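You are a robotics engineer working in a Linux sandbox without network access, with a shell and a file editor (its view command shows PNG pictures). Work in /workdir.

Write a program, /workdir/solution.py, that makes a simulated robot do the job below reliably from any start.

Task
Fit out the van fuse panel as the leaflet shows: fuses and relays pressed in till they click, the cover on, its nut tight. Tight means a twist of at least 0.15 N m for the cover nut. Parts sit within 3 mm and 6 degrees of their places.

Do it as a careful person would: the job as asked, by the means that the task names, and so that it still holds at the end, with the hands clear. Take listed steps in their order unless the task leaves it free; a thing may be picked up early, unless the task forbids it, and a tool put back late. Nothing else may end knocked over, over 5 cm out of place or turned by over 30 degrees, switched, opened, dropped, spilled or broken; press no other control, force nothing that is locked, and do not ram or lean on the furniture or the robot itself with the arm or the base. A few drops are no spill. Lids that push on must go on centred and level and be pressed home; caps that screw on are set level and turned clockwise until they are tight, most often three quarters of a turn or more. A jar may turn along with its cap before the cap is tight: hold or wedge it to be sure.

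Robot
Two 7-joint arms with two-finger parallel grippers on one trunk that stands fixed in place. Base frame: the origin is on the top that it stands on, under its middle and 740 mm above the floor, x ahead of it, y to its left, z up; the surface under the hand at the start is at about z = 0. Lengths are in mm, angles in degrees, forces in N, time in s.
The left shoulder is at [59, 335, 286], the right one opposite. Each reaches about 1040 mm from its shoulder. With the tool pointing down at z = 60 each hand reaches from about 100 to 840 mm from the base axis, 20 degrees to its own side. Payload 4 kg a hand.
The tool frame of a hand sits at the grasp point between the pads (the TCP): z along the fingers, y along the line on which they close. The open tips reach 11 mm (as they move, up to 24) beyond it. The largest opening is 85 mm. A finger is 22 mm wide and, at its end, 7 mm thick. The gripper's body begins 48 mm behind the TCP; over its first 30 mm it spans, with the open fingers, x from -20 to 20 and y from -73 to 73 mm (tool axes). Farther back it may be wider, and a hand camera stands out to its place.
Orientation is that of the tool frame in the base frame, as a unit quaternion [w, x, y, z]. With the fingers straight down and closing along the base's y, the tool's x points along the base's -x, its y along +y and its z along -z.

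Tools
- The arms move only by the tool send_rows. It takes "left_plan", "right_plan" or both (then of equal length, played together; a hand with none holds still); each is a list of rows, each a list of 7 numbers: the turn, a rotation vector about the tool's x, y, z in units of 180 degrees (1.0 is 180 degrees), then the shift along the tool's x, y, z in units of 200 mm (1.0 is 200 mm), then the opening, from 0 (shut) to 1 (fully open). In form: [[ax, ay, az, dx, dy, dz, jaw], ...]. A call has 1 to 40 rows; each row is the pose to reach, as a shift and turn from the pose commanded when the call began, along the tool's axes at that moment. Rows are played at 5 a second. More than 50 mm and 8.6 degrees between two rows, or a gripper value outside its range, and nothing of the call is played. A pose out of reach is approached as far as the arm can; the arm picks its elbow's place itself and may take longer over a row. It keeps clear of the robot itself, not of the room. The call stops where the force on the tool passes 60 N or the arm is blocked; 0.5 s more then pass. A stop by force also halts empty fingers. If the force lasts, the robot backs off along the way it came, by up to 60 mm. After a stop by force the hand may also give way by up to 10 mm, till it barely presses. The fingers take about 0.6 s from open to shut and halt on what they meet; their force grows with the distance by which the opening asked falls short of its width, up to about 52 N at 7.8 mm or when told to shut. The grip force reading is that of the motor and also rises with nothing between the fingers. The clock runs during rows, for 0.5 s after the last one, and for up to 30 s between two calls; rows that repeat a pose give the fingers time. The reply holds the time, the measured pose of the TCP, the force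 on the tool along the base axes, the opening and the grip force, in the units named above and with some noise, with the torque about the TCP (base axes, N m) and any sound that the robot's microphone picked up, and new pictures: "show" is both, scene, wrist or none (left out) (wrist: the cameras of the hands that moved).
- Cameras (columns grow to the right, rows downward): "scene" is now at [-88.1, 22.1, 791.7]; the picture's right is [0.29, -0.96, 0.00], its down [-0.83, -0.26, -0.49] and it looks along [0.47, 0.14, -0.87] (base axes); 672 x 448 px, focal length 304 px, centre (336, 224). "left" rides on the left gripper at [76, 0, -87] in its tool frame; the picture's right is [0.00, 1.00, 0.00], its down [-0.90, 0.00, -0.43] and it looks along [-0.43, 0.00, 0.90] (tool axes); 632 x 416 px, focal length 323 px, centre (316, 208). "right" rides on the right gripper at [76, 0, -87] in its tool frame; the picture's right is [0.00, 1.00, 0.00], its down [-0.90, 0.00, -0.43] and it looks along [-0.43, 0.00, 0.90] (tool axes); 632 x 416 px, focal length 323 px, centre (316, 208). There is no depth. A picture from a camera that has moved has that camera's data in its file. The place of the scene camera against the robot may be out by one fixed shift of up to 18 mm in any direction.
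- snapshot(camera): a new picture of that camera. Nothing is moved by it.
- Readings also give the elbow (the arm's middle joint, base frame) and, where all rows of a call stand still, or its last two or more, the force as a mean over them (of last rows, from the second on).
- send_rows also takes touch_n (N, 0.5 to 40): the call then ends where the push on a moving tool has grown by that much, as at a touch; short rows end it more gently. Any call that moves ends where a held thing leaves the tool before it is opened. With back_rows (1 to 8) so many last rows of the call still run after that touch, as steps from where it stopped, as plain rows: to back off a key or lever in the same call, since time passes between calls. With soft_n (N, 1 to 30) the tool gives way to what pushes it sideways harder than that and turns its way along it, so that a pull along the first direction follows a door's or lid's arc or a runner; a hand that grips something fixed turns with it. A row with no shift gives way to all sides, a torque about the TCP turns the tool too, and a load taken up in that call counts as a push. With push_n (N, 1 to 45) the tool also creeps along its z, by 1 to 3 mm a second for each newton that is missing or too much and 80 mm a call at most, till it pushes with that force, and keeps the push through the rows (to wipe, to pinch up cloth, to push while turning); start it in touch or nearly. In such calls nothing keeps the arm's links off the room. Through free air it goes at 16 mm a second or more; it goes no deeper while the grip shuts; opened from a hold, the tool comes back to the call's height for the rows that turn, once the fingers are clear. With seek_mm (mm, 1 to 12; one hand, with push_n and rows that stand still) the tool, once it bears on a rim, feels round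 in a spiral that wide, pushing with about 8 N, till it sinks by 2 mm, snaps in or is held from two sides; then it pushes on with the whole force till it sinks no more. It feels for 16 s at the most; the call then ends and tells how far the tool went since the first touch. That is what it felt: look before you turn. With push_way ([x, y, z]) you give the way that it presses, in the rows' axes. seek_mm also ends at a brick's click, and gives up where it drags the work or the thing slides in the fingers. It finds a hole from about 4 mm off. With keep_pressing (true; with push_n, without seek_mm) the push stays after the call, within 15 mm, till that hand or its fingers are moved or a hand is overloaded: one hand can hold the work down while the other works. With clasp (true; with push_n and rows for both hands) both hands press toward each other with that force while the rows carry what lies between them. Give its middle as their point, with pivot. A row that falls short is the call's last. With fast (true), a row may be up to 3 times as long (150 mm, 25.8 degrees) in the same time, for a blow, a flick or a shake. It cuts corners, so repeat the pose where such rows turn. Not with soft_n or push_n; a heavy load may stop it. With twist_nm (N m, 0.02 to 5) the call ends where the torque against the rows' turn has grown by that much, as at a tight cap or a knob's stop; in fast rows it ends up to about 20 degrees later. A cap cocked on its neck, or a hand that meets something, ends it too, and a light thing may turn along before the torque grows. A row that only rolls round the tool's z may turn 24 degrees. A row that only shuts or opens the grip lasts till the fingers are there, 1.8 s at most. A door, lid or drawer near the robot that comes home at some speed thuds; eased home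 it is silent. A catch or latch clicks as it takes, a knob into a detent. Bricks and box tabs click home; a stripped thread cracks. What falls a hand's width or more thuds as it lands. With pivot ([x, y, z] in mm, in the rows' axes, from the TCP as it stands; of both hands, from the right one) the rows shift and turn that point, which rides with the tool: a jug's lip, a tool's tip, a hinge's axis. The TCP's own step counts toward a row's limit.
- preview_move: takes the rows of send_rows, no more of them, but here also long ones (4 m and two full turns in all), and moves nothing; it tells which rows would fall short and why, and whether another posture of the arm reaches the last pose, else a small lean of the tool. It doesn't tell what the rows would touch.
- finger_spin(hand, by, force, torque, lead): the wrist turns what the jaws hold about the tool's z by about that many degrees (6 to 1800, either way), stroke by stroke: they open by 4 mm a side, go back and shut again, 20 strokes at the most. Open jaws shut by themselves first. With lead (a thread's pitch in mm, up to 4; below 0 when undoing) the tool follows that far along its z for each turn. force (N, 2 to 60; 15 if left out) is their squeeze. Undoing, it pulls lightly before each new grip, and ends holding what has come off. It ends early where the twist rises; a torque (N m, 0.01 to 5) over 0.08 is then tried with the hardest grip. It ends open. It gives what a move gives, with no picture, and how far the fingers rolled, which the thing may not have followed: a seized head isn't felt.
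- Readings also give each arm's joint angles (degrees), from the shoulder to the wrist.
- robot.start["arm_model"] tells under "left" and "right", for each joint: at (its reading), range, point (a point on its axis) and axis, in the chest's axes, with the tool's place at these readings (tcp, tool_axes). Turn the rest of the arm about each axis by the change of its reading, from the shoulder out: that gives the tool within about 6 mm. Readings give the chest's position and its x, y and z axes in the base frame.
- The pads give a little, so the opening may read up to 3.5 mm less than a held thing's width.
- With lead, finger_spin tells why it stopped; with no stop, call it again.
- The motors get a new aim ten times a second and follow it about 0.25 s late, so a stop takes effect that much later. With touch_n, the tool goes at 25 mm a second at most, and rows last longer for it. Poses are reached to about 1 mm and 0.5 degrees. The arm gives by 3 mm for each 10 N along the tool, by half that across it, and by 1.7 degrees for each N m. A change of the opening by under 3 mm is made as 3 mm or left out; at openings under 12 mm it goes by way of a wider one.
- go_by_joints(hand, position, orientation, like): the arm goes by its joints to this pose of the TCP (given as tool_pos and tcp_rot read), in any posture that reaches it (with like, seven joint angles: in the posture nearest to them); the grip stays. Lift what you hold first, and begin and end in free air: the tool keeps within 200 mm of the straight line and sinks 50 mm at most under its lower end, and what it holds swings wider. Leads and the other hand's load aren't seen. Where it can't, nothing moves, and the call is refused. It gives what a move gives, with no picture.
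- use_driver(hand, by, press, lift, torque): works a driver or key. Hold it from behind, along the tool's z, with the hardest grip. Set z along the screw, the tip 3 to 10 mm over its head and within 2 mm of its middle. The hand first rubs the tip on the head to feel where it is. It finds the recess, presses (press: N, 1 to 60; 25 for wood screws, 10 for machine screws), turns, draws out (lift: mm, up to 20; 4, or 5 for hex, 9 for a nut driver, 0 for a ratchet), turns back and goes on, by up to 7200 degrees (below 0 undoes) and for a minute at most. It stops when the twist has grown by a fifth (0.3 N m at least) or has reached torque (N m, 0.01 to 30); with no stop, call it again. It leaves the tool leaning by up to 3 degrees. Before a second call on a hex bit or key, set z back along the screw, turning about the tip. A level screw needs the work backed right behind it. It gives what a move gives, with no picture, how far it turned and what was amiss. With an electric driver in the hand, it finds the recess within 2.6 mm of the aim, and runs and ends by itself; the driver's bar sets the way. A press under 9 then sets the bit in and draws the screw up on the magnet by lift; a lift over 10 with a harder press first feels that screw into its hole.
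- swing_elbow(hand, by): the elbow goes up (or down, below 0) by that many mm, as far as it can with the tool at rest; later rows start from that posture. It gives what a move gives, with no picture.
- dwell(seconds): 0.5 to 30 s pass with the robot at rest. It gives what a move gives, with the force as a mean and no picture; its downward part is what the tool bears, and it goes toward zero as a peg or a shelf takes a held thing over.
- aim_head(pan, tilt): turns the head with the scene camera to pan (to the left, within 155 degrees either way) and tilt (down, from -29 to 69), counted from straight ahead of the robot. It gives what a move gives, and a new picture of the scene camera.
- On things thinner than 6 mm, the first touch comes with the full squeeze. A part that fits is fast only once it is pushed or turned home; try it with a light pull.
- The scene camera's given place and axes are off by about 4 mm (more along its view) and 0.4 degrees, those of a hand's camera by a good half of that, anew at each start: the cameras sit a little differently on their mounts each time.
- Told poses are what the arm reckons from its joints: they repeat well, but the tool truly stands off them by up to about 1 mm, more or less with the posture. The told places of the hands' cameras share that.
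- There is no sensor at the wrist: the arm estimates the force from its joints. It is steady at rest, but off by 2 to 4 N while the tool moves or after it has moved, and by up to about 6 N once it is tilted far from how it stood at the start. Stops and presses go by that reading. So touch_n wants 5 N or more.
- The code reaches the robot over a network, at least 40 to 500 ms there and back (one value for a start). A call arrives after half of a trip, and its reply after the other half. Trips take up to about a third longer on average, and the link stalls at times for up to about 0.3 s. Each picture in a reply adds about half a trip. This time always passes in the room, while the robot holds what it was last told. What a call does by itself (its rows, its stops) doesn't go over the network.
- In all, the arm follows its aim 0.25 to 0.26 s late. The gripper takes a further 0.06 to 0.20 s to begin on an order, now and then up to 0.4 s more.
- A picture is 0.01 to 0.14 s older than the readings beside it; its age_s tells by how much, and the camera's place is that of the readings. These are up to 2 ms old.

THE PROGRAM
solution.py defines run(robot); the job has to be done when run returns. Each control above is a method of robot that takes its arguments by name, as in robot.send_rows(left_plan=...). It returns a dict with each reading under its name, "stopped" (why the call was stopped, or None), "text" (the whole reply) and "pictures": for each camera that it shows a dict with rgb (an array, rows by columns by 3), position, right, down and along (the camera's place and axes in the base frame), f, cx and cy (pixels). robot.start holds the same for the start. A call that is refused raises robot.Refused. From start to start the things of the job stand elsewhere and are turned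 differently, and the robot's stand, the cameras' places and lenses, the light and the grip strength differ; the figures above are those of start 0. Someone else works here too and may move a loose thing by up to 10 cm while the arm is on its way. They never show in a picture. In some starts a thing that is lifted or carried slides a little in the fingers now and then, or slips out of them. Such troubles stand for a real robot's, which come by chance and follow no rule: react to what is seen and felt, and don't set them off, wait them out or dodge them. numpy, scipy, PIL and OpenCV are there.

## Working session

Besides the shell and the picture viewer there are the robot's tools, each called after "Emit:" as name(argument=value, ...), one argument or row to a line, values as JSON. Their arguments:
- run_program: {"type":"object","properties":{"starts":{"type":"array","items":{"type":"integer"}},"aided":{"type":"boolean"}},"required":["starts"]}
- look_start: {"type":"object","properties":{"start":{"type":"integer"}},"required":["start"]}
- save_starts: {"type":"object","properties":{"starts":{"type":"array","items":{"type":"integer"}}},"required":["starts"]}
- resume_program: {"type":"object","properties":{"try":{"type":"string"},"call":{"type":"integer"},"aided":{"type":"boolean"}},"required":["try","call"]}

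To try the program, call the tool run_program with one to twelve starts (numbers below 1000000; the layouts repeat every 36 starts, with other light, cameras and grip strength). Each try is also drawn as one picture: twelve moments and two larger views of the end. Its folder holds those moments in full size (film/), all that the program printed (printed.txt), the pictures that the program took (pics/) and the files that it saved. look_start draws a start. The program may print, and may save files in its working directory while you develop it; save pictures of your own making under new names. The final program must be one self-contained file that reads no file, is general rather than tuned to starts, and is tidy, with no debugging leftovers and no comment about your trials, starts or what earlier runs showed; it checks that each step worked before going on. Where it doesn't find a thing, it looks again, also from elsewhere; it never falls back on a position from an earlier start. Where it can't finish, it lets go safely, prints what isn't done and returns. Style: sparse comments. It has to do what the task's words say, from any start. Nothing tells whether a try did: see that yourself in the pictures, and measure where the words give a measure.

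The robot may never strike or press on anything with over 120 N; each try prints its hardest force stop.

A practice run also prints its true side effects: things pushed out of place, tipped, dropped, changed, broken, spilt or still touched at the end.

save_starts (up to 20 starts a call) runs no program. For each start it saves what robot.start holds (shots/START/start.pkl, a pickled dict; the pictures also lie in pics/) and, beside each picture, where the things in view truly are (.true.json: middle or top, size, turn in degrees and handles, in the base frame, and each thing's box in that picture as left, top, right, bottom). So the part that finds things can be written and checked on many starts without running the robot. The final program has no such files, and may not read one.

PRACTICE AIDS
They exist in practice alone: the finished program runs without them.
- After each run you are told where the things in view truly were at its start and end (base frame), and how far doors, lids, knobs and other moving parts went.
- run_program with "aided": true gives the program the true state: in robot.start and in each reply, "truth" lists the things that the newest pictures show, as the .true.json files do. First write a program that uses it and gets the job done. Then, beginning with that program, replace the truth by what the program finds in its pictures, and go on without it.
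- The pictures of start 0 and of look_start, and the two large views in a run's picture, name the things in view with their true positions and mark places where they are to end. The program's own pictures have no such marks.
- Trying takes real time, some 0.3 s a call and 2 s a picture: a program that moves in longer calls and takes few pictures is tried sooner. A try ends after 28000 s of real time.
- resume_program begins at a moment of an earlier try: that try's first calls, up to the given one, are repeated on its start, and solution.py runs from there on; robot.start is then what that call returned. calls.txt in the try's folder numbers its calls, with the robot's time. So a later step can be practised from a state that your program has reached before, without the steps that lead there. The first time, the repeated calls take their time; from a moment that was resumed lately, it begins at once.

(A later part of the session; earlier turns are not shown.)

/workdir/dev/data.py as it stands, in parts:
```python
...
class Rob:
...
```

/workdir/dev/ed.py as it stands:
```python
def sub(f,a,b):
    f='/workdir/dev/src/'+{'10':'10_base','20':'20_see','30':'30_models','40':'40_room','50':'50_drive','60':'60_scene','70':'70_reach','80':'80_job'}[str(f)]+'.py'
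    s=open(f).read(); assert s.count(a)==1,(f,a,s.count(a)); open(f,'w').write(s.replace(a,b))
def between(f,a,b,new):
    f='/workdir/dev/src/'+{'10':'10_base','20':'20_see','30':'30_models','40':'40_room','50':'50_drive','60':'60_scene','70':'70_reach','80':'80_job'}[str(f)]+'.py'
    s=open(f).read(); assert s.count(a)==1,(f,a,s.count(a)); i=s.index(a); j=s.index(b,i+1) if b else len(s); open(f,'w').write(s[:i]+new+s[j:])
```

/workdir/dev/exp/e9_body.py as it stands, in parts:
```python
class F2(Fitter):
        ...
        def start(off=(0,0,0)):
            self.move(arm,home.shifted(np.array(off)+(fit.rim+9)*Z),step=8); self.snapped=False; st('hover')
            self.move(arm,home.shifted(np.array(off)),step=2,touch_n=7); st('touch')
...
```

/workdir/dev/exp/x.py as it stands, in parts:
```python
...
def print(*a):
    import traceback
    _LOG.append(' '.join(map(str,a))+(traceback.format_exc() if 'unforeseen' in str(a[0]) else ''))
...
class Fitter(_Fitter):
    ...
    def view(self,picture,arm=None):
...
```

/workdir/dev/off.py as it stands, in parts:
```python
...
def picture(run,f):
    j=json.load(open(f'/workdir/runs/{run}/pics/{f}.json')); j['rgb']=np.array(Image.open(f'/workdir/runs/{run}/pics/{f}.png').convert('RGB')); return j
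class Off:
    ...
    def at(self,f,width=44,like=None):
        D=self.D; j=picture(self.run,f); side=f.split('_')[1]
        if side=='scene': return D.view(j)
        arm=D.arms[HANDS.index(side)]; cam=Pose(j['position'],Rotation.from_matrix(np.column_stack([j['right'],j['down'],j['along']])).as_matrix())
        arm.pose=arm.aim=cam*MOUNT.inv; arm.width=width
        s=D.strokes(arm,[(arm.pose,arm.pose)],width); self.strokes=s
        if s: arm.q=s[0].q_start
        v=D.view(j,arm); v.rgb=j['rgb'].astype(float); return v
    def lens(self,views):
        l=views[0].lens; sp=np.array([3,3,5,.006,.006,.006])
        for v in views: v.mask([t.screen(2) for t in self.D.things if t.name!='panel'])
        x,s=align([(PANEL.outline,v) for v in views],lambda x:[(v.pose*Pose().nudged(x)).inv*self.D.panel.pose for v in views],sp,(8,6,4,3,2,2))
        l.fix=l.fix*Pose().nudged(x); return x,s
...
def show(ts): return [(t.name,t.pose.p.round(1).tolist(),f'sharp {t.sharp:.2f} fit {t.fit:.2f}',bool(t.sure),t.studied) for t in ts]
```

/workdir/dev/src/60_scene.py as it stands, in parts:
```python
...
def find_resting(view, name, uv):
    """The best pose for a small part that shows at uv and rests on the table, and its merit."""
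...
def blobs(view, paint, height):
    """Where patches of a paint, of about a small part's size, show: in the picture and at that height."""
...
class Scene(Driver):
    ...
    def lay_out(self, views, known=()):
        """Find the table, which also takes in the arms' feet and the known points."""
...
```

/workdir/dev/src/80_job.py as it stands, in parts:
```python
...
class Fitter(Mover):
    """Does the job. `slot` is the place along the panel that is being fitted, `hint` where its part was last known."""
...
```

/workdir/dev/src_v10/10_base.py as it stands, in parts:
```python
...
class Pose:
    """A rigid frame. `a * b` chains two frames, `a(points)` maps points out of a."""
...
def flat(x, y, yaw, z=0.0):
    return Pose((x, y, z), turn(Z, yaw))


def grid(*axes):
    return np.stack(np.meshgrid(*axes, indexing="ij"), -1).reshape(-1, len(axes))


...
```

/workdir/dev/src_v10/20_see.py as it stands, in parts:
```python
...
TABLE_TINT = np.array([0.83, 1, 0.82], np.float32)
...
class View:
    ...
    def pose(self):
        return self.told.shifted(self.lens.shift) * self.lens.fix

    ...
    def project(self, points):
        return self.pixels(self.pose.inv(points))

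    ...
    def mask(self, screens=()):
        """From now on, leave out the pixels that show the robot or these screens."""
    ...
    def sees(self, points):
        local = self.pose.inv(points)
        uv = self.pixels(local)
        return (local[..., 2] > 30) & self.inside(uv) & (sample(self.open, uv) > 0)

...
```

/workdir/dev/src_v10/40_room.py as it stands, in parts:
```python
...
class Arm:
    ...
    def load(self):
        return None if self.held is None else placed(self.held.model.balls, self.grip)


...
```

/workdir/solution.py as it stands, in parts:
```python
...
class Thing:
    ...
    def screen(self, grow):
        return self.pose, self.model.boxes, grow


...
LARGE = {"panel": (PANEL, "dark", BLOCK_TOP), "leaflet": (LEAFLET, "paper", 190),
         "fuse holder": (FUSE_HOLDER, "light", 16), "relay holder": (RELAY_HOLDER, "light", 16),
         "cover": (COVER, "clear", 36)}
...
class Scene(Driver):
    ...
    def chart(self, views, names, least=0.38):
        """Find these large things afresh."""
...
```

View /workdir/view/a.png

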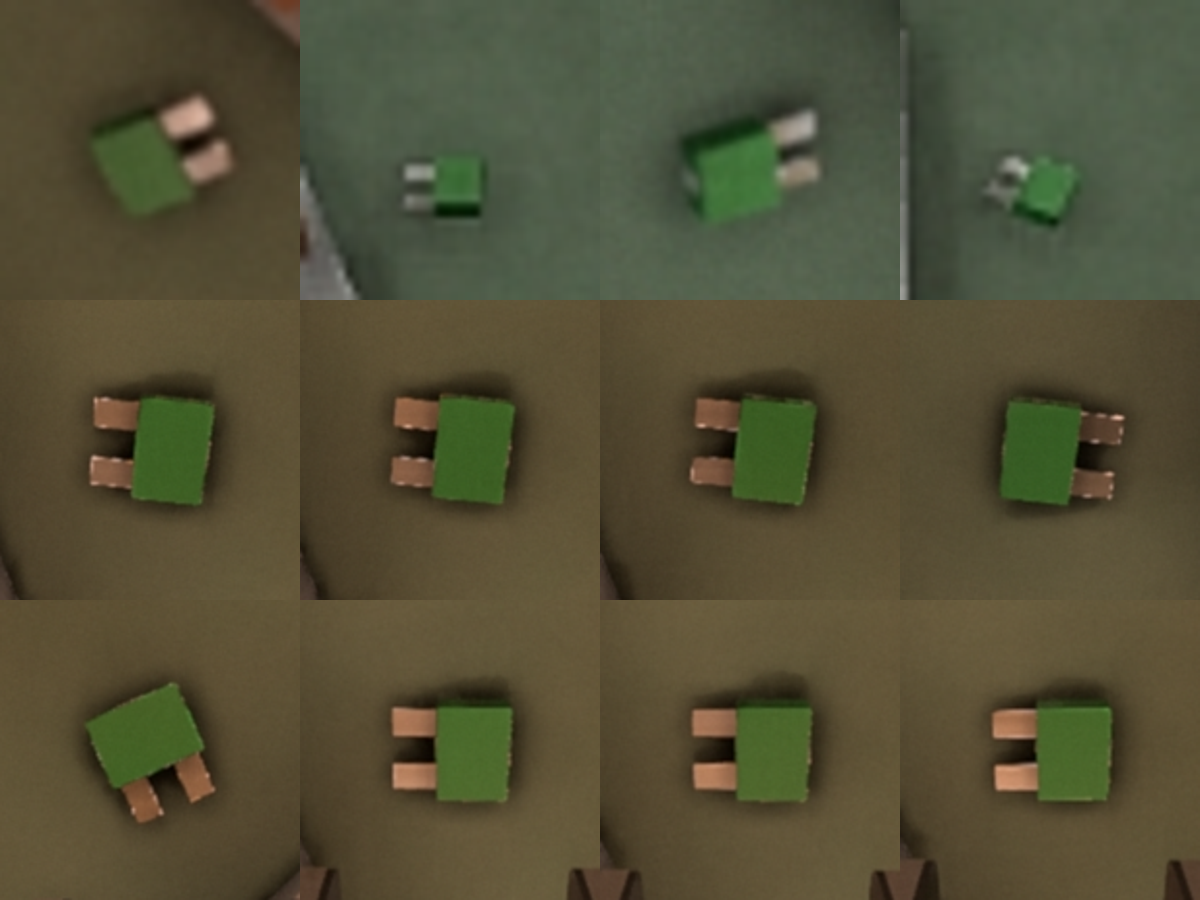

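```bash
cd /workdir; cat dev/src/60_scene.py | sed -n 1,300p | cut -c1-130
```

```text
SMALL = {"relay": (RELAY, "grey"), "red fuse": (FUSE, "red"), "orange fuse": (FUSE, "orange"),
         "blue fuse": (FUSE, "blue"), "green fuse": (FUSE, "green"), "yellow fuse": (FUSE, "yellow"),
         "nut": (NUT, "yellow")}
# Model, and the paint and height at which its middle shows.
LARGE = {"panel": (PANEL, "dark", BLOCK_TOP), "leaflet": (LEAFLET, "paper", 190),
         "fuse holder": (FUSE_HOLDER, "light", 16), "relay holder": (RELAY_HOLDER, "light", 16),
         "cover": (COVER, "clear", 36)}
CELL = 20
CELLS = grid(np.arange(-500, 1101, CELL), np.arange(-1100, 1101, CELL), [0.0])
CELL_ROWS = len(np.unique(CELLS[:, 0]))
QUARTER_TURNS = Rotation.create_group("O").as_matrix()


def on_flat(mm, degrees):
    return freedoms((X, Y), (Z,), mm, degrees)


def any_way(mm, degrees):
    return freedoms((X, Y, Z), (X, Y, Z), mm, degrees)


def find_table(views):
    """Points on the table top, from the sight lines that come down steeply."""
    votes = sum(sample(view.paint("table", 1), view.project(CELLS)) * view.sees(CELLS)
                * (unit(view.pose.p - CELLS)[:, 2] > 0.5) for view in views)
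    patches = ndimage.label(ndimage.binary_opening(votes.reshape(CELL_ROWS, -1) > 0.5, np.ones((3, 3))))[0]
    large = np.flatnonzero(np.bincount(patches.ravel())[1:] > 40) + 1
    return CELLS[np.isin(patches.ravel(), large), :2]


def find_large(views, name, cells):
    model, paint, height = LARGE[name]
    spots = cells + height * Z
    shown = sum(sample(view.paint(paint, 1), view.project(spots)) * view.sees(spots) for view in views) > 0.1
    if not shown.any():
        return None
    seeds = cells[shown][::1 + shown.sum() // 160]
    if model is LEAFLET:
        coarse = cells[~(cells % (2 * CELL)).any(1)]
        seeds = coarse[norm(coarse[:, None] - seeds).min(1) < 150]
    turns = np.array(model.rests[0])
    p, R = np.repeat(seeds, len(turns), 0), np.tile(turns, (len(seeds), 1, 1))
    views = [view for view in views if view.sees(spots[shown]).any()]
    votes = sum(view.agreement(model.coat, None, p, R)[0] for view in views)
    fits = []
    for _ in range(4):
        best = votes.argmax()
        fits.append(climb(views, model.coat, None, Pose(p[best], R[best]), on_flat(25, 6)))
        votes[(norm(p - p[best]) < 60) & (R[:, :, 0] @ R[best, :, 0] > 0.7)] = -np.inf
    pose, votes, area = climb(views, model.coat, None, max(fits, key=lambda fit: fit[1])[0], on_flat(8, 2))
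    shown = np.any([view.sees(pose(model.coat.points[model.coat.own])) for view in views], 0).mean()
    sharp = max(view.clarity(model, pose) for view in views)
    thing = Thing(name, model, pose, sharp, (shown > 0.5) * votes / max(area, 1))
    if model not in (PANEL, LEAFLET):
        trim(views, thing)
    return thing


def slide(views, outline, pose, ways):
    """Shift a slab lengthwise till its ends lie on edges, then snap it."""
    shifts = np.outer(np.arange(-60, 60, 0.7), pose.R[:, 0])
    scores = np.mean([view.trace(outline, pose, shifts) for view in views], 0) - 0.002 * norm(shifts)
    return snap(views, outline, pose.shifted(shifts[scores.argmax()]), ways)


def trim(views, thing):
    """Put a slab onto its edges in the close pictures, first its sides and then its ends, if they show well."""
    outline, views = thing.model.outline, [view for view in views if view.clarity(thing.model, thing.pose) > 0.3]
    if views:
        pose, share = slide(views, outline, snap(views, outline, thing.pose, on_flat(2, 0.7))[0], on_flat(1, 0.5))
        if share > 0.6:
            thing.pose, thing.sure = pose, True


def find_fallen(views, point):
    """The cover near the point, where it may lie any way up and on other things."""
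    coat, outline, fits = FALLEN_COVER.coat, FALLEN_COVER.outline, []
    seeds = grid(*[np.arange(-140, 141, 20)] * 2, (28, 58)) + point * (1, 1, 0)
    seeds = seeds[sum(sample(view.paint("veiled", 4), view.project(seeds)) for view in views) > -0.5]
    for turns in np.array(FALLEN_COVER.rests) if len(seeds) else ():
        R = np.tile(turns, (len(seeds), 1, 1))
        p = np.repeat(seeds, len(turns), 0) - R @ COVER.body.middle
        votes = sum(view.agreement(coat, None, p, R)[0] for view in views)
        for _ in range(4):
            best = votes.argmax()
            rough = Pose(p[best], R[best])
            for mm, degrees in ((15, 6), (10, 5), (6, 4)):
                rough, merit, area = climb(views, coat, None, rough, any_way(mm, degrees))
            for pose in (rough * rolled(degrees) for degrees in (0, -12, 12)):
                for _ in range(2):
                    pose = snap(views, outline, pose, any_way(3, 3), (7, 5, 4, 3), 0.6)[0]
                    pose, share = slide(views, outline, pose, any_way(1.5, 1.5))
                points = pose(outline.points)
                shown = np.mean([view.sees(points) for view in views])
                if merit > 0.3 * area and points[:, 2].min() > -6 and shown > 0.5:
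                    fits.append((share, pose))
            votes[(norm(p - p[best]) < 25) & (R[:, :, 0] @ R[best, :, 0] > 0.99)] = -np.inf
    share, pose = max(fits, key=lambda fit: fit[0], default=(0, Pose()))
    pose = lay_down(views, FALLEN_COVER, pose)
    pose = max(pose, pose * rolled(180),
               key=lambda way: snap(views, COVER_HOLE, way, on_flat(0.7, 0), (3, 2))[1] + 0.05 * way.R[2, 2])
    return Thing("cover", COVER, pose, max(view.clarity(COVER, pose) for view in views), share)


def find_resting(view, name, uv):
    """The best pose for a small part that shows at uv and rests on the table, and its merit."""
    model, colour = SMALL[name]
    starts = []
    for turns, odds in zip(model.rests, (1, 0.8, 0.8, 0.8) if view.scale(view.on_plane(uv, 0)) > 0.6 else (1,)):
        heights = model.corners @ turns[0][2]
        z = -heights.min()
        spots = [view.on_plane(uv, z + rise) * (1, 1, 0) + z * Z for rise in (0, heights.max())]
        p, R = np.repeat(spots, len(turns), 0), np.tile(turns, (2, 1, 1))
        votes = view.agreement(model.coat, colour, p, R)[0]
        for _ in range(2 if odds == 1 else 1):
            best = votes.argmax()
            starts.append((votes[best], odds, Pose(p[best], R[best])))
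            votes[np.einsum("nij,ij->n", R, R[best]) > 2.3] = -np.inf
    least, fits = 0.7 * max(start[0] for start in starts), []
    for votes, odds, pose in starts:
        if votes >= least or odds == 1:
            pose, votes, area = climb([view], model.coat, colour, pose, on_flat(3, 9), 6)
            share = 0.6
            if view.scale(pose.p) > 0.7:
                pose, share = snap([view], model.outline, pose, on_flat(1.5, 4))
            thing = Thing(name, model, pose, view.clarity(model, pose), share * (votes > 0.3 * area))
            thing.sure = thing.sharp > 0.6 and share > (0.8 if model is RELAY else 0.66)
            thing.sure &= model is not FUSE or odds == 1  # seen edge-on, a fuse fits in several ways
            fits.append((thing, votes * odds * (0.3 + share)))
    return max(fits, key=lambda fit: fit[1])


def find_lying(views, name, point, likely=()):
    """The pose, however it is turned, in which a small part near the point explains the pictures best."""
    model, colour = SMALL[name]

    def refine(pose):
        pose, share = snap(views, model.outline, pose, any_way(1.5, 4), slack=0.6)
        votes, area = np.sum([v.agreement(model.coat, colour, pose.p[None], pose.R[None]) for v in views], 0)[:, 0]
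        share *= pose(model.corners)[:, 2].min() > -5
        return votes * (0.1 + share), pose, share * (votes > 0.3 * area)

    spots = grid(*[np.arange(-40, 41, 4)] * 2, np.arange(4, 70, 4)) + point * (1, 1, 0)
    shown = np.mean([sample(view.paint(colour, 4 * view.scale(point)), view.project(spots)) for view in views], 0)
    seeds = spots[np.argsort(0.006 * norm(spots - point) - shown)[:60]]
    p, R = np.tile(seeds, (50, 1)), Rotation.random(3000, random_state=0).as_matrix()
    fits = [refine(pose) for pose in likely]
    for _ in range(2):
        votes = sum(view.agreement(model.coat, colour, p, R)[0] for view in views)
        for _ in range(7):
            best = votes.argmax()
            fits.append(refine(climb(views, model.coat, colour, Pose(p[best], R[best]), any_way(3, 9))[0]))
            votes[np.einsum("nij,ij->n", R, R[best]) > 2.5] = -np.inf
        _, pose, share = max(fits, key=lambda fit: fit[0])
        p, R = np.tile(pose.p, (24, 1)), pose.R @ QUARTER_TURNS
    pose = lay_down(views, model, pose)
    return Thing(name, model, pose, max(view.clarity(model, pose) for view in views), share)


def lay_down(views, model, pose):
    """The pose at rest on the table, if the given one comes near to that."""
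    ups = [sign * turns[0][2] for turns in model.rests for sign in (1, -1)]
    ups += [unit(pose.R[2] * (1, 1, 0))] * (model is NUT)
    up = max(ups, key=lambda up: up @ pose.R[2])
    height = 12.2 if model is NUT and abs(up[2]) < 0.5 else -(model.corners @ up).min()
    resting = Pose((*pose.p[:2], height), Rotation.align_vectors([Z], [pose.R @ up])[0].as_matrix() @ pose.R)
    if np.less(resting.apart(pose), (4.5, 20 if model is NUT else 8)).all():
        return snap(views, model.outline, resting, on_flat(1.5, 4), slack=0.6)[0]
    return pose


def find_held(view, model, grip):
    """The grip by which a thing lies in the hand: the one reckoned, unless the picture shows that it slid or swung."""
    reckoned, closing, fits = view.tool * grip, view.tool.R[:, 1], []
    shifts = np.outer(np.linspace(-10, 10, 51), unit(np.cross(closing, reckoned.p - view.pose.p)))
    view.open[:] = 1
    for angle in (0, *range(4, 41, 2), *range(-4, -41, -2)):
        pose = reckoned.nudged(np.r_[0, 0, 0, np.radians(angle) * closing])
        scores = view.trace(model.outline, pose, shifts) - 0.012 * norm(shifts)
        scores -= 0.005 * abs(angle) + 0.06 * bool(angle)
        fits.append((scores.max(), pose.shifted(shifts[scores.argmax()])))
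    score, pose = max(fits, key=lambda fit: fit[0])
    return view.tool.inv * pose if score > 0.45 and max(pose.apart(reckoned)) > 2.2 else grip


def blobs(view, paint, height):
    """Where patches of a paint, of about a small part's size, show: in the picture and at that height."""
    _, _, stats, middles = cv2.connectedComponentsWithStats(np.uint8(view.paint(paint) > 0))
    points = view.on_plane(middles, height)
    areas = stats[:, 4] / view.scale(points) ** 2
    good = (areas > (200 if paint == "light" else 110)) & (areas < 2600) & (stats[:, 4] > 9)
    return list(zip(middles[good], points[good]))


class Scene(Driver):
    """Finds the things and keeps track of them.

    `seen` is how sharply each cell of the table has been seen. `guesses` are names and places where a part may lie
    oddly, `refuted` those where a close look showed none. The cover counts as `tumbled` once it may lie any way up.
    """

    def __init__(self, robot):
        super().__init__(robot)
        self.table, self.cells, self.seen, self.guesses, self.refuted = None, None, None, [], []
        self.tumbled = False

    def named(self, name):
        """The things of that name that are not yet fitted, the surest first."""
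        return sorted((t for t in self.things if t.name == name and not t.fitted), key=lambda t: -t.sharp * t.fit)

    @property
    def panel(self):
        return self.named("panel")[0]

    def loose(self, thing):
        return not thing.fitted and all(arm.held is not thing for arm in self.arms)

    def screens(self, names, grow):
        """What hides the table: the things of these names, and all that are held or fitted."""
        return [thing.screen(grow) for thing in self.things if thing.name in names or not self.loose(thing)]

    def plausible(self, name, point):
        return self.inset(point) > 0 and all(n != name or norm((p - point)[:2]) > 25 for n, p in self.refuted)

    def inset(self, points):
        """How far inside the table's edge the points are."""
        inward = unit((np.roll(self.table, -1, 0) - self.table)[:, ::-1] * (-1, 1))
        return ((np.asarray(points)[..., None, :2] - self.table) * inward).sum(-1).min(-1)

    def blurred(self, values, mm):
        """Values on the table's cells, each mixed with those round it."""
        inside, field = self.inset(CELLS) > 0, np.zeros(len(CELLS))
        field[inside] = values
        return ndimage.gaussian_filter(field.reshape(CELL_ROWS, -1), mm / CELL, mode="constant").ravel()[inside]

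    def lay_out(self, views, known=()):
        """Find the table, which also takes in the arms' feet and the known points."""
        for view in views:
            view.mask()
        feet = [arm.foot[0].p[:2] + 70 * BALL[:, :2] for arm in self.arms]
        self.table = cv2.convexHull(np.vstack([*feet, *known, find_table(views)]).astype(np.float32))[:, 0]
        self.cells = CELLS[self.inset(CELLS) > 0]
        self.seen = np.zeros(len(self.cells))

    def fence(self):
        """Mark the table's edge behind the panel and wall the table in, to keep the arms out of what is beyond."""
        panel = self.panel.pose
        corners = panel.inv(np.pad(self.table, ((0, 0), (0, 1))))
        self.back = panel * Pose(corners[:, 1].max() * Y)
        self.walls = [(panel * Pose(((corners @ way).max() + out) * way), (1200, 1200, high) - 1100 * np.abs(way), 0)
                      for way, out, high in ((X, 270, 420), (-X, 270, 420), (-Y, 270, 420), (Y, 230, 900))]
        # A hand that stands out there might be caught in something: it stays at rest.
        self.free = [arm for arm in self.arms if self.back.inv(arm.pose.p)[1] < 50] or self.arms

    def chart(self, views, names, least=0.38):
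        """Find these large things afresh."""
        for name in names:
            for view in views:
                view.mask(self.screens(list(LARGE)[:list(LARGE).index(name)], 6))
            found = find_large(views, name, self.cells)
            if not found or found.fit < least:
                continue
            if name == "cover" and not found.sure:
                known = [norm(cover.pose.p - found.pose.p) for cover in self.named(name)]
                if found.fit < 0.65 or min(known, default=0) > 150:
                    self.guesses.append((name, found.pose.p))
                    continue
            self.things = [thing for thing in self.things if thing.name != name] + [found]

    def calibrate(self, views):
        """Fit the panel and the cameras' mounts together to the panel's edges; tells whether that worked."""
        near, far = [view for view in views if view.arm], [view for view in views if not view.arm]
        if not near:
            return False
        for view in views:
            view.mask()
        lenses = [self.head] + [arm.lens for arm in self.arms]
        spread = [3, 3, 0.03, 0.001, 0.001, 0.02, 6, 6, 10, 0.007, 0.007, 0.007] + [3, 3, 5, 0.006, 0.006, 0.006] * 2

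        def adjust(views, panel, begin=0):
            def place(x):
                steps, strays = dict(zip(lenses, begin + x[6:24].reshape(3, 6))), x[24:].reshape(-1, 3)
                return [(view.pose.shifted(stray) * Pose().nudged(steps[view.lens])).inv * panel.nudged(x[:6])
                        for view, stray in zip(views, strays)]

            # In each posture the tool strays a little from its told place.
            x, share = align([(PANEL.outline, view) for view in views], place, spread + [0.5] * 3 * len(views),
                             (10, 8, 6, 4, 3, 2, 2))
            return share, panel.nudged(x[:6]), begin + x[6:24].reshape(3, 6)

        panel = climb(near, PANEL.coat, None, self.panel.pose, on_flat(10, 2))[0]
        panel, fits = snap(near, PANEL.outline, panel, on_flat(4, 1), (8, 6, 4, 3))[0], []
        # The edges also fit fairly well where they lie on their neighbours, so the fit is begun from many places.
        for xs, ys in ((range(-21, 22, 7), [0]), ((-3, 3), range(-6, 7, 3)), ((-48, -24, -12, 0, 12, 24, 48), [0])):
            fits += [adjust(near, panel * Pose(shift)) for shift in grid(xs, ys, [0])]
            _, panel, steps = max(fits, key=lambda fit: fit[0])
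        self.head.shift += panel.p - climb(far, PANEL.coat, None, panel, freedoms((X, Y), (), 10, 0))[0].p
        share, panel, steps = adjust(views, panel, steps)
```

```bash
cd /workdir; grep -n "gain\|class \|PAINT\|def " dev/src/20_see.py | cut -c1-150; grep -n "class Lens" -A45 dev/src/20_see.py; grep -n "class Coat" -A60 dev/src/20_see.py
```

```text
3:class Box:
4:    def __init__(self, low, high):
8:    def corners(self, grow=0.0):
11:    def skin(self, step):
15:    def edges(self):
21:    def spots(self, paint, step, normals=(X, Y, Z, -X, -Y, -Z)):
29:    def blocks(self, eye, points, grow=0.0):
40:def rectangle(x0, x1, y0, y1, z):
45:def circle(radius, z, sides=24):
51:class Outline:
54:    def __init__(self, edges, solids, step):
63:    def visible(self, eye):
74:class Coat:
77:    def __init__(self, spots, core, blur):
91:def ramp(value, zero, width):
95:def band(value, low, high, width):
99:class Lens:
102:    def __init__(self):
106:class View:
109:    def __init__(self, picture, lens):
127:    def pose(self):
130:    def pixels(self, local):
133:    def project(self, points):
136:    def scale(self, points):
140:    def inside(self, uv, border=3):
143:    def on_plane(self, uv, z):
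148:    def mask(self, screens=()):
162:    def sees(self, points):
167:    def clarity(self, model, pose):
171:    def paint(self, name, blur=0.0):
179:    def likeness(self, name):
222:    def agreement(self, coat, colour, p, R):
223:        """For each pose, how many pixels speak for the coat there less those against it, and how many it covers."""
242:    def creases(self):
255:    def trace(self, outline, pose, shifts):
268:    def match(self, outline, local, reach):
292:def sample(image, uv):
300:def align(sights, place, spread, reaches=(6, 4, 3, 2, 2)):
314:        def misfit(x):
329:def freedoms(shifts, turns, mm, degrees):
335:def climb(views, coat, colour, pose, ways, rounds=7):
348:def snap(views, outline, pose, ways, reaches=(4, 3, 2, 2), slack=0.0):
355:    def place(x):
99:class Lens:
100-    """What is learnt of a camera: the corrections to its told pose, and how the table looks in it."""
101-
102-    def __init__(self):
103-        self.shift, self.fix, self.table = np.zeros(3), Pose(), 80 * TABLE_TINT
104-
105-
106-class View:
107-    """One picture. `screens` are posed boxes, `balls` spheres, that show the robot itself."""
108-
109-    def __init__(self, picture, lens):
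110-        rgb = np.asarray(picture["rgb"], np.float32)
111-        axes = np.column_stack([picture["right"], picture["down"], picture["along"]])
112-        self.told = Pose(picture["position"], Rotation.from_matrix(axes).as_matrix())
113-        self.lens, self.screens, self.balls = lens, [], np.zeros((0, 4))
114-        self.f, self.centre = picture["f"], np.array([picture["cx"], picture["cy"]]) - 0.5
115-        self.size = np.array(rgb.shape[1::-1])
116-        self.tone = cv2.GaussianBlur(np.sqrt(rgb + 8), (0, 0), 0.7)
117-        smooth = cv2.blur(rgb, (5, 5)) + 2
118-        red, blue = np.log(smooth[..., 0] / smooth[..., 1]), np.log(smooth[..., 2] / smooth[..., 1])
119-        plain = (red > -0.4) & (red < -0.08) & (blue > -0.38) & (blue < -0.04) & (smooth[..., 1] > 35)
120-        plain = ndimage.minimum_filter(plain, 9)
121-        if plain.mean() > 0.02:
122-            lens.table = np.median(rgb[plain], 0)
123-        self.colour = cv2.GaussianBlur(rgb, (0, 0), 0.6) / lens.table * TABLE_TINT + 0.02
124-        self.mask()
125-
126-    @property
127-    def pose(self):
128-        return self.told.shifted(self.lens.shift) * self.lens.fix
129-
130-    def pixels(self, local):
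131-        return self.centre + self.f * local[..., :2] / np.maximum(local[..., 2:], 1)
132-
133-    def project(self, points):
134-        return self.pixels(self.pose.inv(points))
135-
136-    def scale(self, points):
137-        """Pixels per mm."""
138-        return self.f / norm(points - self.pose.p)
139-
140-    def inside(self, uv, border=3):
141-        return ((uv > border) & (uv < self.size - 1 - border)).all(-1)
142-
143-    def on_plane(self, uv, z):
144-        uv = (np.asarray(uv, float) - self.centre) / self.f
74:class Coat:
75-    """Patches of a thing's surface with their paints, and the box that may hide them."""
76-
77-    def __init__(self, spots, core, blur):
78-        points, normals, areas, paints = zip(*spots)
79-        self.points, self.normals, self.areas = np.array(points), np.array(normals), np.array(areas)
80-        self.paints = {paint: np.flatnonzero(np.array(paints) == paint) for paint in sorted(set(paints))}
81-        self.own = np.array([not paint.startswith("not ") for paint in paints])
82-        self.core, self.blur = core, blur
83-
84-
85-# Colours are taken relative to the table's. Hue range and least saturation of the strong ones:
86-TABLE_TINT = np.array([0.83, 1, 0.82], np.float32)
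87-HUES = {"red": (-14, 13, 0.33), "orange": (13, 32, 0.48), "yellow": (33, 60, 0.53), "green": (102, 150, 0.33),
88-        "blue": (198, 240, 0.33), "tan": (20, 48, 0.25)}
89-
90-
91-def ramp(value, zero, width):
92-    return np.clip((value - zero) / width, -1, 1)
93-
94-
95-def band(value, low, high, width):
96-    return np.minimum(ramp(value, low, width), ramp(value, high, -width))
97-
98-
99-class Lens:
100-    """What is learnt of a camera: the corrections to its told pose, and how the table looks in it."""
101-
102-    def __init__(self):
103-        self.shift, self.fix, self.table = np.zeros(3), Pose(), 80 * TABLE_TINT
104-
105-
106-class View:
107-    """One picture. `screens` are posed boxes, `balls` spheres, that show the robot itself."""
108-
109-    def __init__(self, picture, lens):
110-        rgb = np.asarray(picture["rgb"], np.float32)
111-        axes = np.column_stack([picture["right"], picture["down"], picture["along"]])
112-        self.told = Pose(picture["position"], Rotation.from_matrix(axes).as_matrix())
113-        self.lens, self.screens, self.balls = lens, [], np.zeros((0, 4))
114-        self.f, self.centre = picture["f"], np.array([picture["cx"], picture["cy"]]) - 0.5
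115-        self.size = np.array(rgb.shape[1::-1])
116-        self.tone = cv2.GaussianBlur(np.sqrt(rgb + 8), (0, 0), 0.7)
117-        smooth = cv2.blur(rgb, (5, 5)) + 2
118-        red, blue = np.log(smooth[..., 0] / smooth[..., 1]), np.log(smooth[..., 2] / smooth[..., 1])
119-        plain = (red > -0.4) & (red < -0.08) & (blue > -0.38) & (blue < -0.04) & (smooth[..., 1] > 35)
120-        plain = ndimage.minimum_filter(plain, 9)
121-        if plain.mean() > 0.02:
122-            lens.table = np.median(rgb[plain], 0)
123-        self.colour = cv2.GaussianBlur(rgb, (0, 0), 0.6) / lens.table * TABLE_TINT + 0.02
124-        self.mask()
125-
126-    @property
127-    def pose(self):
128-        return self.told.shifted(self.lens.shift) * self.lens.fix
129-
130-    def pixels(self, local):
131-        return self.centre + self.f * local[..., :2] / np.maximum(local[..., 2:], 1)
132-
133-    def project(self, points):
134-        return self.pixels(self.pose.inv(points))
```

```bash
cd /workdir; grep -n "def view" -B2 -A26 dev/src/50_drive.py; sed -n 146,180p dev/src/20_see.py; grep -n "def survey" -A42 dev/src/*.py | cut -d- -f3- | cut -c1-130; grep -n "View(" dev/src/*.py; sed -n 1,30p dev/src/50_drive.py; cat dev/data.py | head -30
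python3 - <<'EOF'
import numpy as np
from PIL import Image
for f,(u,v) in (('405_left',(316,60)),('000_left',(316,100)),('000_scene',(400,300))):
    a=np.array(Image.open(f'/workdir/runs/065_start171/pics/{f}.png').convert('RGB'),float)
    m=np.median(a[v-30:v+30,u-60:u+60].reshape(-1,3),0); print(f,m,np.log(m[[0,2]]/m[1]).round(2))
EOF
```

```text
37-        return reply
38-
39:    def view(self, picture, arm=None):
40-        view, grow = View(picture, arm.lens if arm else self.head), 2 if arm else 12
41-        view.arm = arm
42-        posts = TRUNK[:2] + TRUNK[3:] + [a.foot for a in self.arms]
43-        view.screens = [(pose, [Box(-half, half)], radius) for pose, half, radius in posts]
44-        view.screens += [(a.pose, hand_boxes(a.width), grow) for a in self.arms if a is not arm]
45-        view.balls = np.vstack([a.balls(a.q)[0, :ARM_END if a is arm else WRIST_END] for a in self.arms])
46-        view.balls[:, 3] += grow
47-        if arm:
48-            view.tool = Pose(arm.pose.p, view.told.R @ MOUNT.R.T)
49-            view.told = view.tool * MOUNT
50-            view.screens.append((view.tool, hand_boxes(arm.width)[:10], 1))
51-        view.mask()
52-        return view
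53-
54-    def look(self, arm=None):
55-        camera = arm.name if arm else "scene"
56-        return self.view(self.call("snapshot", camera=camera)["pictures"][camera], arm)
57-
58-    def look_round(self, pan):
59-        return self.view(self.call("aim_head", pan=pan, tilt=60)["pictures"]["scene"])
60-
61-    def move(self, arm, *poses, jaw=None, step=25, hold=1, **options):
62-        """Go straight through the poses; the jaw takes its new opening from the first row on."""
63-        if jaw is not None:
64-            arm.jaw = float(np.clip(jaw, 0, FULL_OPEN))
65-        origin, way = arm.aim, []
        return self.pose.p + way * (z - self.pose.p[2]) / np.minimum(way[..., 2:], -1e-3)

    def mask(self, screens=()):
        """From now on, leave out the pixels that show the robot or these screens."""
        screens = self.screens + list(screens)
        hulls = [pose(box.corners())[:, None] + grow * BALL for pose, boxes, grow in screens for box in boxes]
        hulls += [ball[:3] + ball[3] * BALL for ball in self.balls]
        self.open, self.maps, camera = np.ones(self.size[::-1], np.uint8), {}, self.pose.inv
        for hull in hulls:
            local = camera(np.maximum(hull.reshape(-1, 3), (-np.inf, -np.inf, 0)))
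            ahead, behind = local[local[:, 2] > 20, None], local[local[:, 2] <= 20]
            if len(ahead):
                cut = ahead + (behind - ahead) * (ahead[..., 2:] - 20) / (ahead - behind)[..., 2:]
                uv = self.pixels(np.concatenate([ahead, cut], 1).reshape(-1, 3))
                cv2.fillConvexPoly(self.open, cv2.convexHull(np.round(uv).astype(np.int32)), 0)

    def sees(self, points):
        local = self.pose.inv(points)
        uv = self.pixels(local)
        return (local[..., 2] > 30) & self.inside(uv) & (sample(self.open, uv) > 0)

    def clarity(self, model, pose):
        """Pixels per mm on a thing, less for what is hidden of it."""
        return self.scale(pose.p) * self.sees(pose(model.coat.points[model.coat.own])).mean() ** 2

    def paint(self, name, blur=0.0):
        """For each pixel, from -1 to 1, whether it has that paint; 0 where nothing can be told."""
        blur = 0 if blur < 0.6 else round(2 * np.log2(blur)) / 2 + 1
        if (name, blur) not in self.maps:
            self.maps[name, blur] = cv2.GaussianBlur(self.paint(name), (0, 0), 2 ** (blur - 1)) if blur \
                else (self.likeness(name) * self.open).astype(np.float32)
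        return self.maps[name, blur]

    def likeness(self, name):
        if name.startswith("not "):
dev/src/70_reach.py:125:    def survey(self):
        """Find the table and the large things, calibrate the cameras on the panel, and note the parts in view."""
        pictures = self.robot.start["pictures"]
        views = [self.view(pictures["scene"])] + [self.view(pictures[arm.name], arm) for arm in self.arms]
        for attempt in range(4):
            if attempt > 1:
                self.stand_aside()
            views += [self.look_round(pan) for pan in (-50, 50, 0) if attempt]
            self.lay_out(views)
            self.chart(views, LARGE)
            if not self.named("panel") or not (self.named("leaflet") or attempt):
                continue
            self.fence()
            panel = self.panel.pose
            for arm in self.free:
                views += self.look_over(panel(BLOCK_TOP * Z), (270, 220, 220), panel(PANEL.corners), arms=[arm])
            views.append(self.look())
            if self.calibrate(views):
                self.lay_out(views)
                self.fence()
                self.chart(views, list(LARGE)[1:])
                for view in views:
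                    self.notice(view)
                for cover in self.named("cover"):
                    self.study("cover", cover.pose.p)
                return
        raise Stuck("the panel isn't found")

    def stand_aside(self):
        for arm in self.arms:
            with contextlib.suppress(Failed):
                self.park(arm, np.array([(250, 0, 200, 250)]))

    def scan(self):
        """Take the arms aside and look over the whole table with the head."""
        self.stand_aside()
        views = [self.look_round(pan) for pan in (-60, 60, 0)]
        self.lay_out(views, [self.table])
        for view in views:
            self.notice(view)

    def study(self, name, point):
        """Measure what lies at the point, from several sides if need be, or learn that it is no such thing."""
dev/src/50_drive.py:40:        view, grow = View(picture, arm.lens if arm else self.head), 2 if arm else 12


class Driver:
    """The robot's calls, with a record of where the arms are, what stands round them and what was heard."""

    def __init__(self, robot):
        self.robot, self.rng = robot, np.random.default_rng(0)
        self.arms = [Arm(robot.start, name) for name in HANDS]
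        self.free, self.head = self.arms, Lens()
        self.things, self.walls, self.back, self.snapped = [], [], None, False
        self.clock, self.deadline = 0.0, np.inf

    def tries(self, most):
        return itertools.takewhile(lambda _: self.clock < self.deadline, range(most))

    def other(self, arm):
        return self.arms[1 - self.arms.index(arm)]

    def room(self, without=None):
        skipped = [without] + [arm.held for arm in self.arms]
        blocks = [block for thing in self.things if thing not in skipped for block in thing.blocks()]
        feet = [arm.foot for arm in self.arms]
        blocks += [(Pose(ball[:3]), np.zeros(3), ball[3])
                   for arm in self.arms if arm not in self.free for ball in arm.balls(arm.q)[0]]
        return Room(TRUNK + feet + self.walls + blocks, self.back, [foot[0].p[:2] for foot in feet])

    def call(self, control, **arguments):
        try:
            reply = getattr(self.robot, control)(**arguments)
        except self.robot.Refused as refusal:
from dl import *
exec(open('/workdir/dev/exp/common.py').read())
def load(s):
    st=pickle.load(open(f'/workdir/shots/{s}/start.pkl','rb'))
    T={c:json.load(open(f'/workdir/shots/{s}/pics/000_{c}.true.json'))['things'] for c in ('scene','left','right')}
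    allt={}
    for c in T:
        for t in T[c]: allt[(t['name'],tuple(t['centre']))]=t
    return st,T,list(allt.values())
def panel_guess(things):
    h=[t for t in things if t['name']=='fuse holder']; r=[t for t in things if t['name']=='relay holder']
    return h,r
class Rob:
    class Refused(Exception): pass
def setup(s,cls=None):
    S,T,A=load(s); r=Rob(); r.start=S; D=(cls or Scene)(r)
    V=[D.view(S['pictures'][c],a) for c,a in zip(('scene','left','right'),[None]+D.arms)]
    return D,V,[true_thing(t) for t in A]
def yawerr(a,b,sym): return (yaw_of(a)-yaw_of(b)+sym/2)%sym-sym/2
def boxes(im,v,things,col,s=1):
    for t in things:
        bs=t.model.boxes
        if t.model is LEAFLET: segs=[(np.array((x,y,0.)),np.array((x,38,265.))) for x in(-210,210) for y in(-96,96)]+[(np.array((-210,y,z)),np.array((210,y,z))) for y,z in((96,0.),(-96,0.),(38,265.))]
        else: segs=[e[:2] for b in (bs if t.model in(FUSE,RELAY) else [t.model.body]) for e in b.edges()]
        for a,b in segs:
            P=t.pose(np.array([a,b]))
            if v.pose.inv(P)[:,2].min()<20: continue
            uv=((v.project(P)+.5)*s-.5)*16
            cv2.line(im,*[tuple(int(c) for c in np.clip(u,-99999,99999)) for u in uv],col,1,cv2.LINE_AA,4)
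    return im
405_left [97. 85. 56.] [ 0.13 -0.42]
000_left [87. 78. 53.] [ 0.11 -0.39]
000_scene [83. 99. 80.] [-0.18 -0.21]
```

```bash
cd /workdir/dev; cp -r src src_v11; cat > e.py <<'EOF'
from ed import *
sub(20,'''class Lens:
    """What is learnt of a camera: the corrections to its told pose, and how the table looks in it."""

    def __init__(self):
        self.shift, self.fix, self.table = np.zeros(3), Pose(), 80 * TABLE_TINT
''','''def table_like(rgb):
    red, blue = np.log(rgb[..., 0] / rgb[..., 1]), np.log(rgb[..., 2] / rgb[..., 1])
    return (red > -0.4) & (red < -0.08) & (blue > -0.38) & (blue < -0.04) & (rgb[..., 1] > 35)


class Lens:
    """What is learnt of a camera: the corrections to its told pose, its colour cast, and how the table looks in it."""

    def __init__(self):
        self.shift, self.fix, self.table = np.zeros(3), Pose(), 80 * TABLE_TINT
        self.cast, self.support = np.ones(3), 0

    def learn_cast(self, samples):
        """Of colours sampled over the table, take the commonest for its own if far more have it than any so far."""
        self.support = max(self.support, table_like(samples / self.cast).sum())
        needed = max(3 * self.support, 60)
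        if len(samples) > needed:
            tints = np.log(samples / samples[:, 1:2])
            alike = (cdist(tints, tints) < 0.08).sum(1)
            if alike.max() > needed:
                self.cast = np.exp(tints[alike.argmax()]) / TABLE_TINT
''')
between(20,"        smooth = cv2.blur(rgb, (5, 5)) + 2\n","    @property\n    def pose(self):",'''        self.mask()

    def balance(self, picture, ground):
        """Take the colours relative to the table's, on which the ground points lie."""
        rgb = np.asarray(picture["rgb"], np.float32)
        smooth = cv2.blur(rgb, (5, 5)) + 2
        u, v = self.project(ground[self.sees(ground)]).astype(int).T
        self.lens.learn_cast(smooth[v, u])
        plain = ndimage.minimum_filter(table_like(smooth / self.lens.cast), 9)
        if plain.mean() > 0.02:
            self.lens.table = np.median(rgb[plain], 0)
        self.colour = cv2.GaussianBlur(rgb, (0, 0), 0.6) / self.lens.table * TABLE_TINT + 0.02

''')
sub(50,"""        view.mask()
        return view

    def look(self""","""        view.mask()
        view.balance(picture, self.cells)
        return view

    def look(self""")
sub(50,"""        self.clock, self.deadline = 0.0, np.inf
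""","""        self.clock, self.deadline = 0.0, np.inf
        self.cells = grid(range(40, 261, 20), range(-220, 221, 20), [0.0])  # the table as far as it is known
""")
sub(60,"self.table, self.cells, self.seen, self.guesses, self.refuted = None, None, None, [], []","self.table, self.seen, self.guesses, self.refuted = None, None, [], []")
EOF
python3 e.py; diff src_v11/20_see.py src/20_see.py; grep -n "cells is\|not self.cells" src/*.py; cat dl.py | head -12
cat > t51.py <<'EOF'
from off import *
import glob,os
run='065_start171'
O=Off(run,flat(315,251,-135)); D=O.D
print('cells',len(D.cells))
for f in sorted(os.path.basename(p)[:-4] for p in glob.glob(f'/workdir/runs/{run}/pics/00*_left.png'))+['182_left','175_left']:
    v=O.at(f,85); l=v.lens; print(f,l.cast.round(2),l.support,l.table)
for f in ('182_left','175_left'):
    v=O.at(f,85); P=np.array([614,484,5.]); t,m=find_resting(v,'green fuse',v.project(P)); print(f,show([t]),len(blobs(v,'green',5)))
n=0
for d in sorted(glob.glob('/workdir/shots/*/start.pkl')):
    s=d.split('/')[-2]; r=Rob(); r.start=S=pickle.load(open(d,'rb')); F=Fitter(r); n+=1
    V=[F.view(S['pictures'][c],a) for c,a in zip(('scene','left','right'),[None]+F.arms)]
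    first=[not (v.lens.cast==1).all() for v in V]
    F.lay_out(V); V=[F.view(S['pictures'][c],a) for c,a in zip(('scene','left','right'),[None]+F.arms)]
    for c,v,a in zip(('scene','left','right'),V,first):
        if a or not (v.lens.cast==1).all(): print('cast',s,c,a,v.lens.cast.round(2),v.lens.support,v.lens.table)
print(n,'starts checked')
EOF
timeout 100 python3 t51.py
```

```text
98a99,103
> def table_like(rgb):
>     red, blue = np.log(rgb[..., 0] / rgb[..., 1]), np.log(rgb[..., 2] / rgb[..., 1])
>     return (red > -0.4) & (red < -0.08) & (blue > -0.38) & (blue < -0.04) & (rgb[..., 1] > 35)
> 
> 
100c105
<     """What is learnt of a camera: the corrections to its told pose, and how the table looks in it."""
---
>     """What is learnt of a camera: the corrections to its told pose, its colour cast, and how the table looks in it."""
103a109,119
>         self.cast, self.support = np.ones(3), 0
> 
>     def learn_cast(self, samples):
>         """Of colours sampled over the table, take the commonest for its own if far more have it than any so far."""
>         self.support = max(self.support, table_like(samples / self.cast).sum())
>         needed = max(3 * self.support, 60)
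>         if len(samples) > needed:
>             tints = np.log(samples / samples[:, 1:2])
>             alike = (cdist(tints, tints) < 0.08).sum(1)
>             if alike.max() > needed:
>                 self.cast = np.exp(tints[alike.argmax()]) / TABLE_TINT
116a133,137
>         self.mask()
> 
>     def balance(self, picture, ground):
>         """Take the colours relative to the table's, on which the ground points lie."""
>         rgb = np.asarray(picture["rgb"], np.float32)
118,120c139,141
<         red, blue = np.log(smooth[..., 0] / smooth[..., 1]), np.log(smooth[..., 2] / smooth[..., 1])
<         plain = (red > -0.4) & (red < -0.08) & (blue > -0.38) & (blue < -0.04) & (smooth[..., 1] > 35)
<         plain = ndimage.minimum_filter(plain, 9)
---
>         u, v = self.project(ground[self.sees(ground)]).astype(int).T
>         self.lens.learn_cast(smooth[v, u])
>         plain = ndimage.minimum_filter(table_like(smooth / self.lens.cast), 9)
122,124c143,144
<             lens.table = np.median(rgb[plain], 0)
<         self.colour = cv2.GaussianBlur(rgb, (0, 0), 0.6) / lens.table * TABLE_TINT + 0.02
<         self.mask()
---
>             self.lens.table = np.median(rgb[plain], 0)
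>         self.colour = cv2.GaussianBlur(rgb, (0, 0), 0.6) / self.lens.table * TABLE_TINT + 0.02
import glob,json,pickle,sys,os
sys.path.insert(0,'/workdir/dev')
from mont import montage
from rect import loadcam,rect
for _f in sorted(glob.glob('/workdir/dev/src/*.py')): exec(compile(open(_f).read(),_f,'exec'))
np.set_printoptions(precision=2,suppress=True,linewidth=200)
def draw(view,items,s=2,gain=1.5,crop=None,col=(0,0,255)):
    im=cv2.resize(np.clip(view.rgb[:,:,::-1]*gain,0,255).astype('u1'),None,fx=s,fy=s,interpolation=cv2.INTER_CUBIC)
    al=[]
    for shape,pose in items:
        seen,_=shape.visible(pose.inv(view.pose.p)); P=pose(shape.points[seen]);
        uv=(view.project(P)+.5)*s-.5; al.append(uv)
cells 2339
000_left [1.39 1.   0.82] 0 [85. 76. 51.]
182_left [1.39 1.   0.82] 174 [85. 76. 51.]
175_left [1.39 1.   0.82] 182 [90. 80. 54.]
182_left [('green fuse', [616.2, 481.4, 4.4], 'sharp 1.68 fit 0.62', False, False)] 1
175_left [('green fuse', [615.9, 481.2, 4.4], 'sharp 1.60 fit 0.78', True, False)] 1
cast 19 left False [1.12 1.   0.92] 122 [75. 80. 61.]
cast 35 left False [1.29 1.   1.07] 44 [150. 143. 130.]
36 starts checked
```

```bash
cd /workdir/dev; cat > e.py <<'EOF'
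from ed import *
sub(50,"""        view.mask()
        view.balance(picture, self.cells)
""","""        view.mask([thing.screen(6) for thing in self.things])
        view.balance(picture, self.cells)
        view.mask()
""")
EOF
python3 e.py
cat > t52.py <<'EOF'
from off import *
O=Off('065_start171',flat(315,251,-135))
for f in ('000_left','182_left'):
    l=O.at(f,85).lens; print(f,l.cast.round(2),l.support,l.table)
for s in (35,19):
    r=Rob(); r.start=S=pickle.load(open(f'/workdir/shots/{s}/start.pkl','rb')); F=Fitter(r)
    mk=lambda:[F.view(S['pictures'][c],a) for c,a in zip(('scene','left','right'),[None]+F.arms)]
    V=mk(); F.lay_out(V); F.chart(V,LARGE); t=time.time(); V=mk()
    print(s,[t.name for t in F.things],[(v.lens.cast.round(2).tolist(),int(v.lens.support),v.lens.table.tolist()) for v in V],round(time.time()-t,2))
EOF
timeout 60 python3 t52.py
cd /workdir; cat dev/src/[1-8]*.py > solution.py; grep -nE '^.{121,}$' solution.py; python3 -m py_compile solution.py; rm -rf __pycache__; cp solution.py dev/final_v7.py
```

```text
000_left [1.37 1.   0.82] 0 [85. 76. 51.]
182_left [1.37 1.   0.82] 173 [85. 76. 51.]
35 ['panel', 'leaflet', 'fuse holder', 'cover'] [([1.0, 1.0, 1.0], 1250, [82.0, 98.0, 81.0]), ([1.0, 1.0, 1.0], 22, [77.0, 91.0, 74.0]), ([1.0, 1.0, 1.0], 575, [75.0, 91.0, 76.0])] 0.09
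19 ['panel', 'leaflet', 'fuse holder', 'cover'] [([1.0, 1.0, 1.0], 1358, [68.0, 76.0, 59.0]), ([1.1200000047683716, 1.0, 0.9200000166893005], 114, [75.0, 80.0, 61.0]), ([1.0, 1.0, 1.0], 469, [75.0, 85.0, 67.0])] 0.1
```

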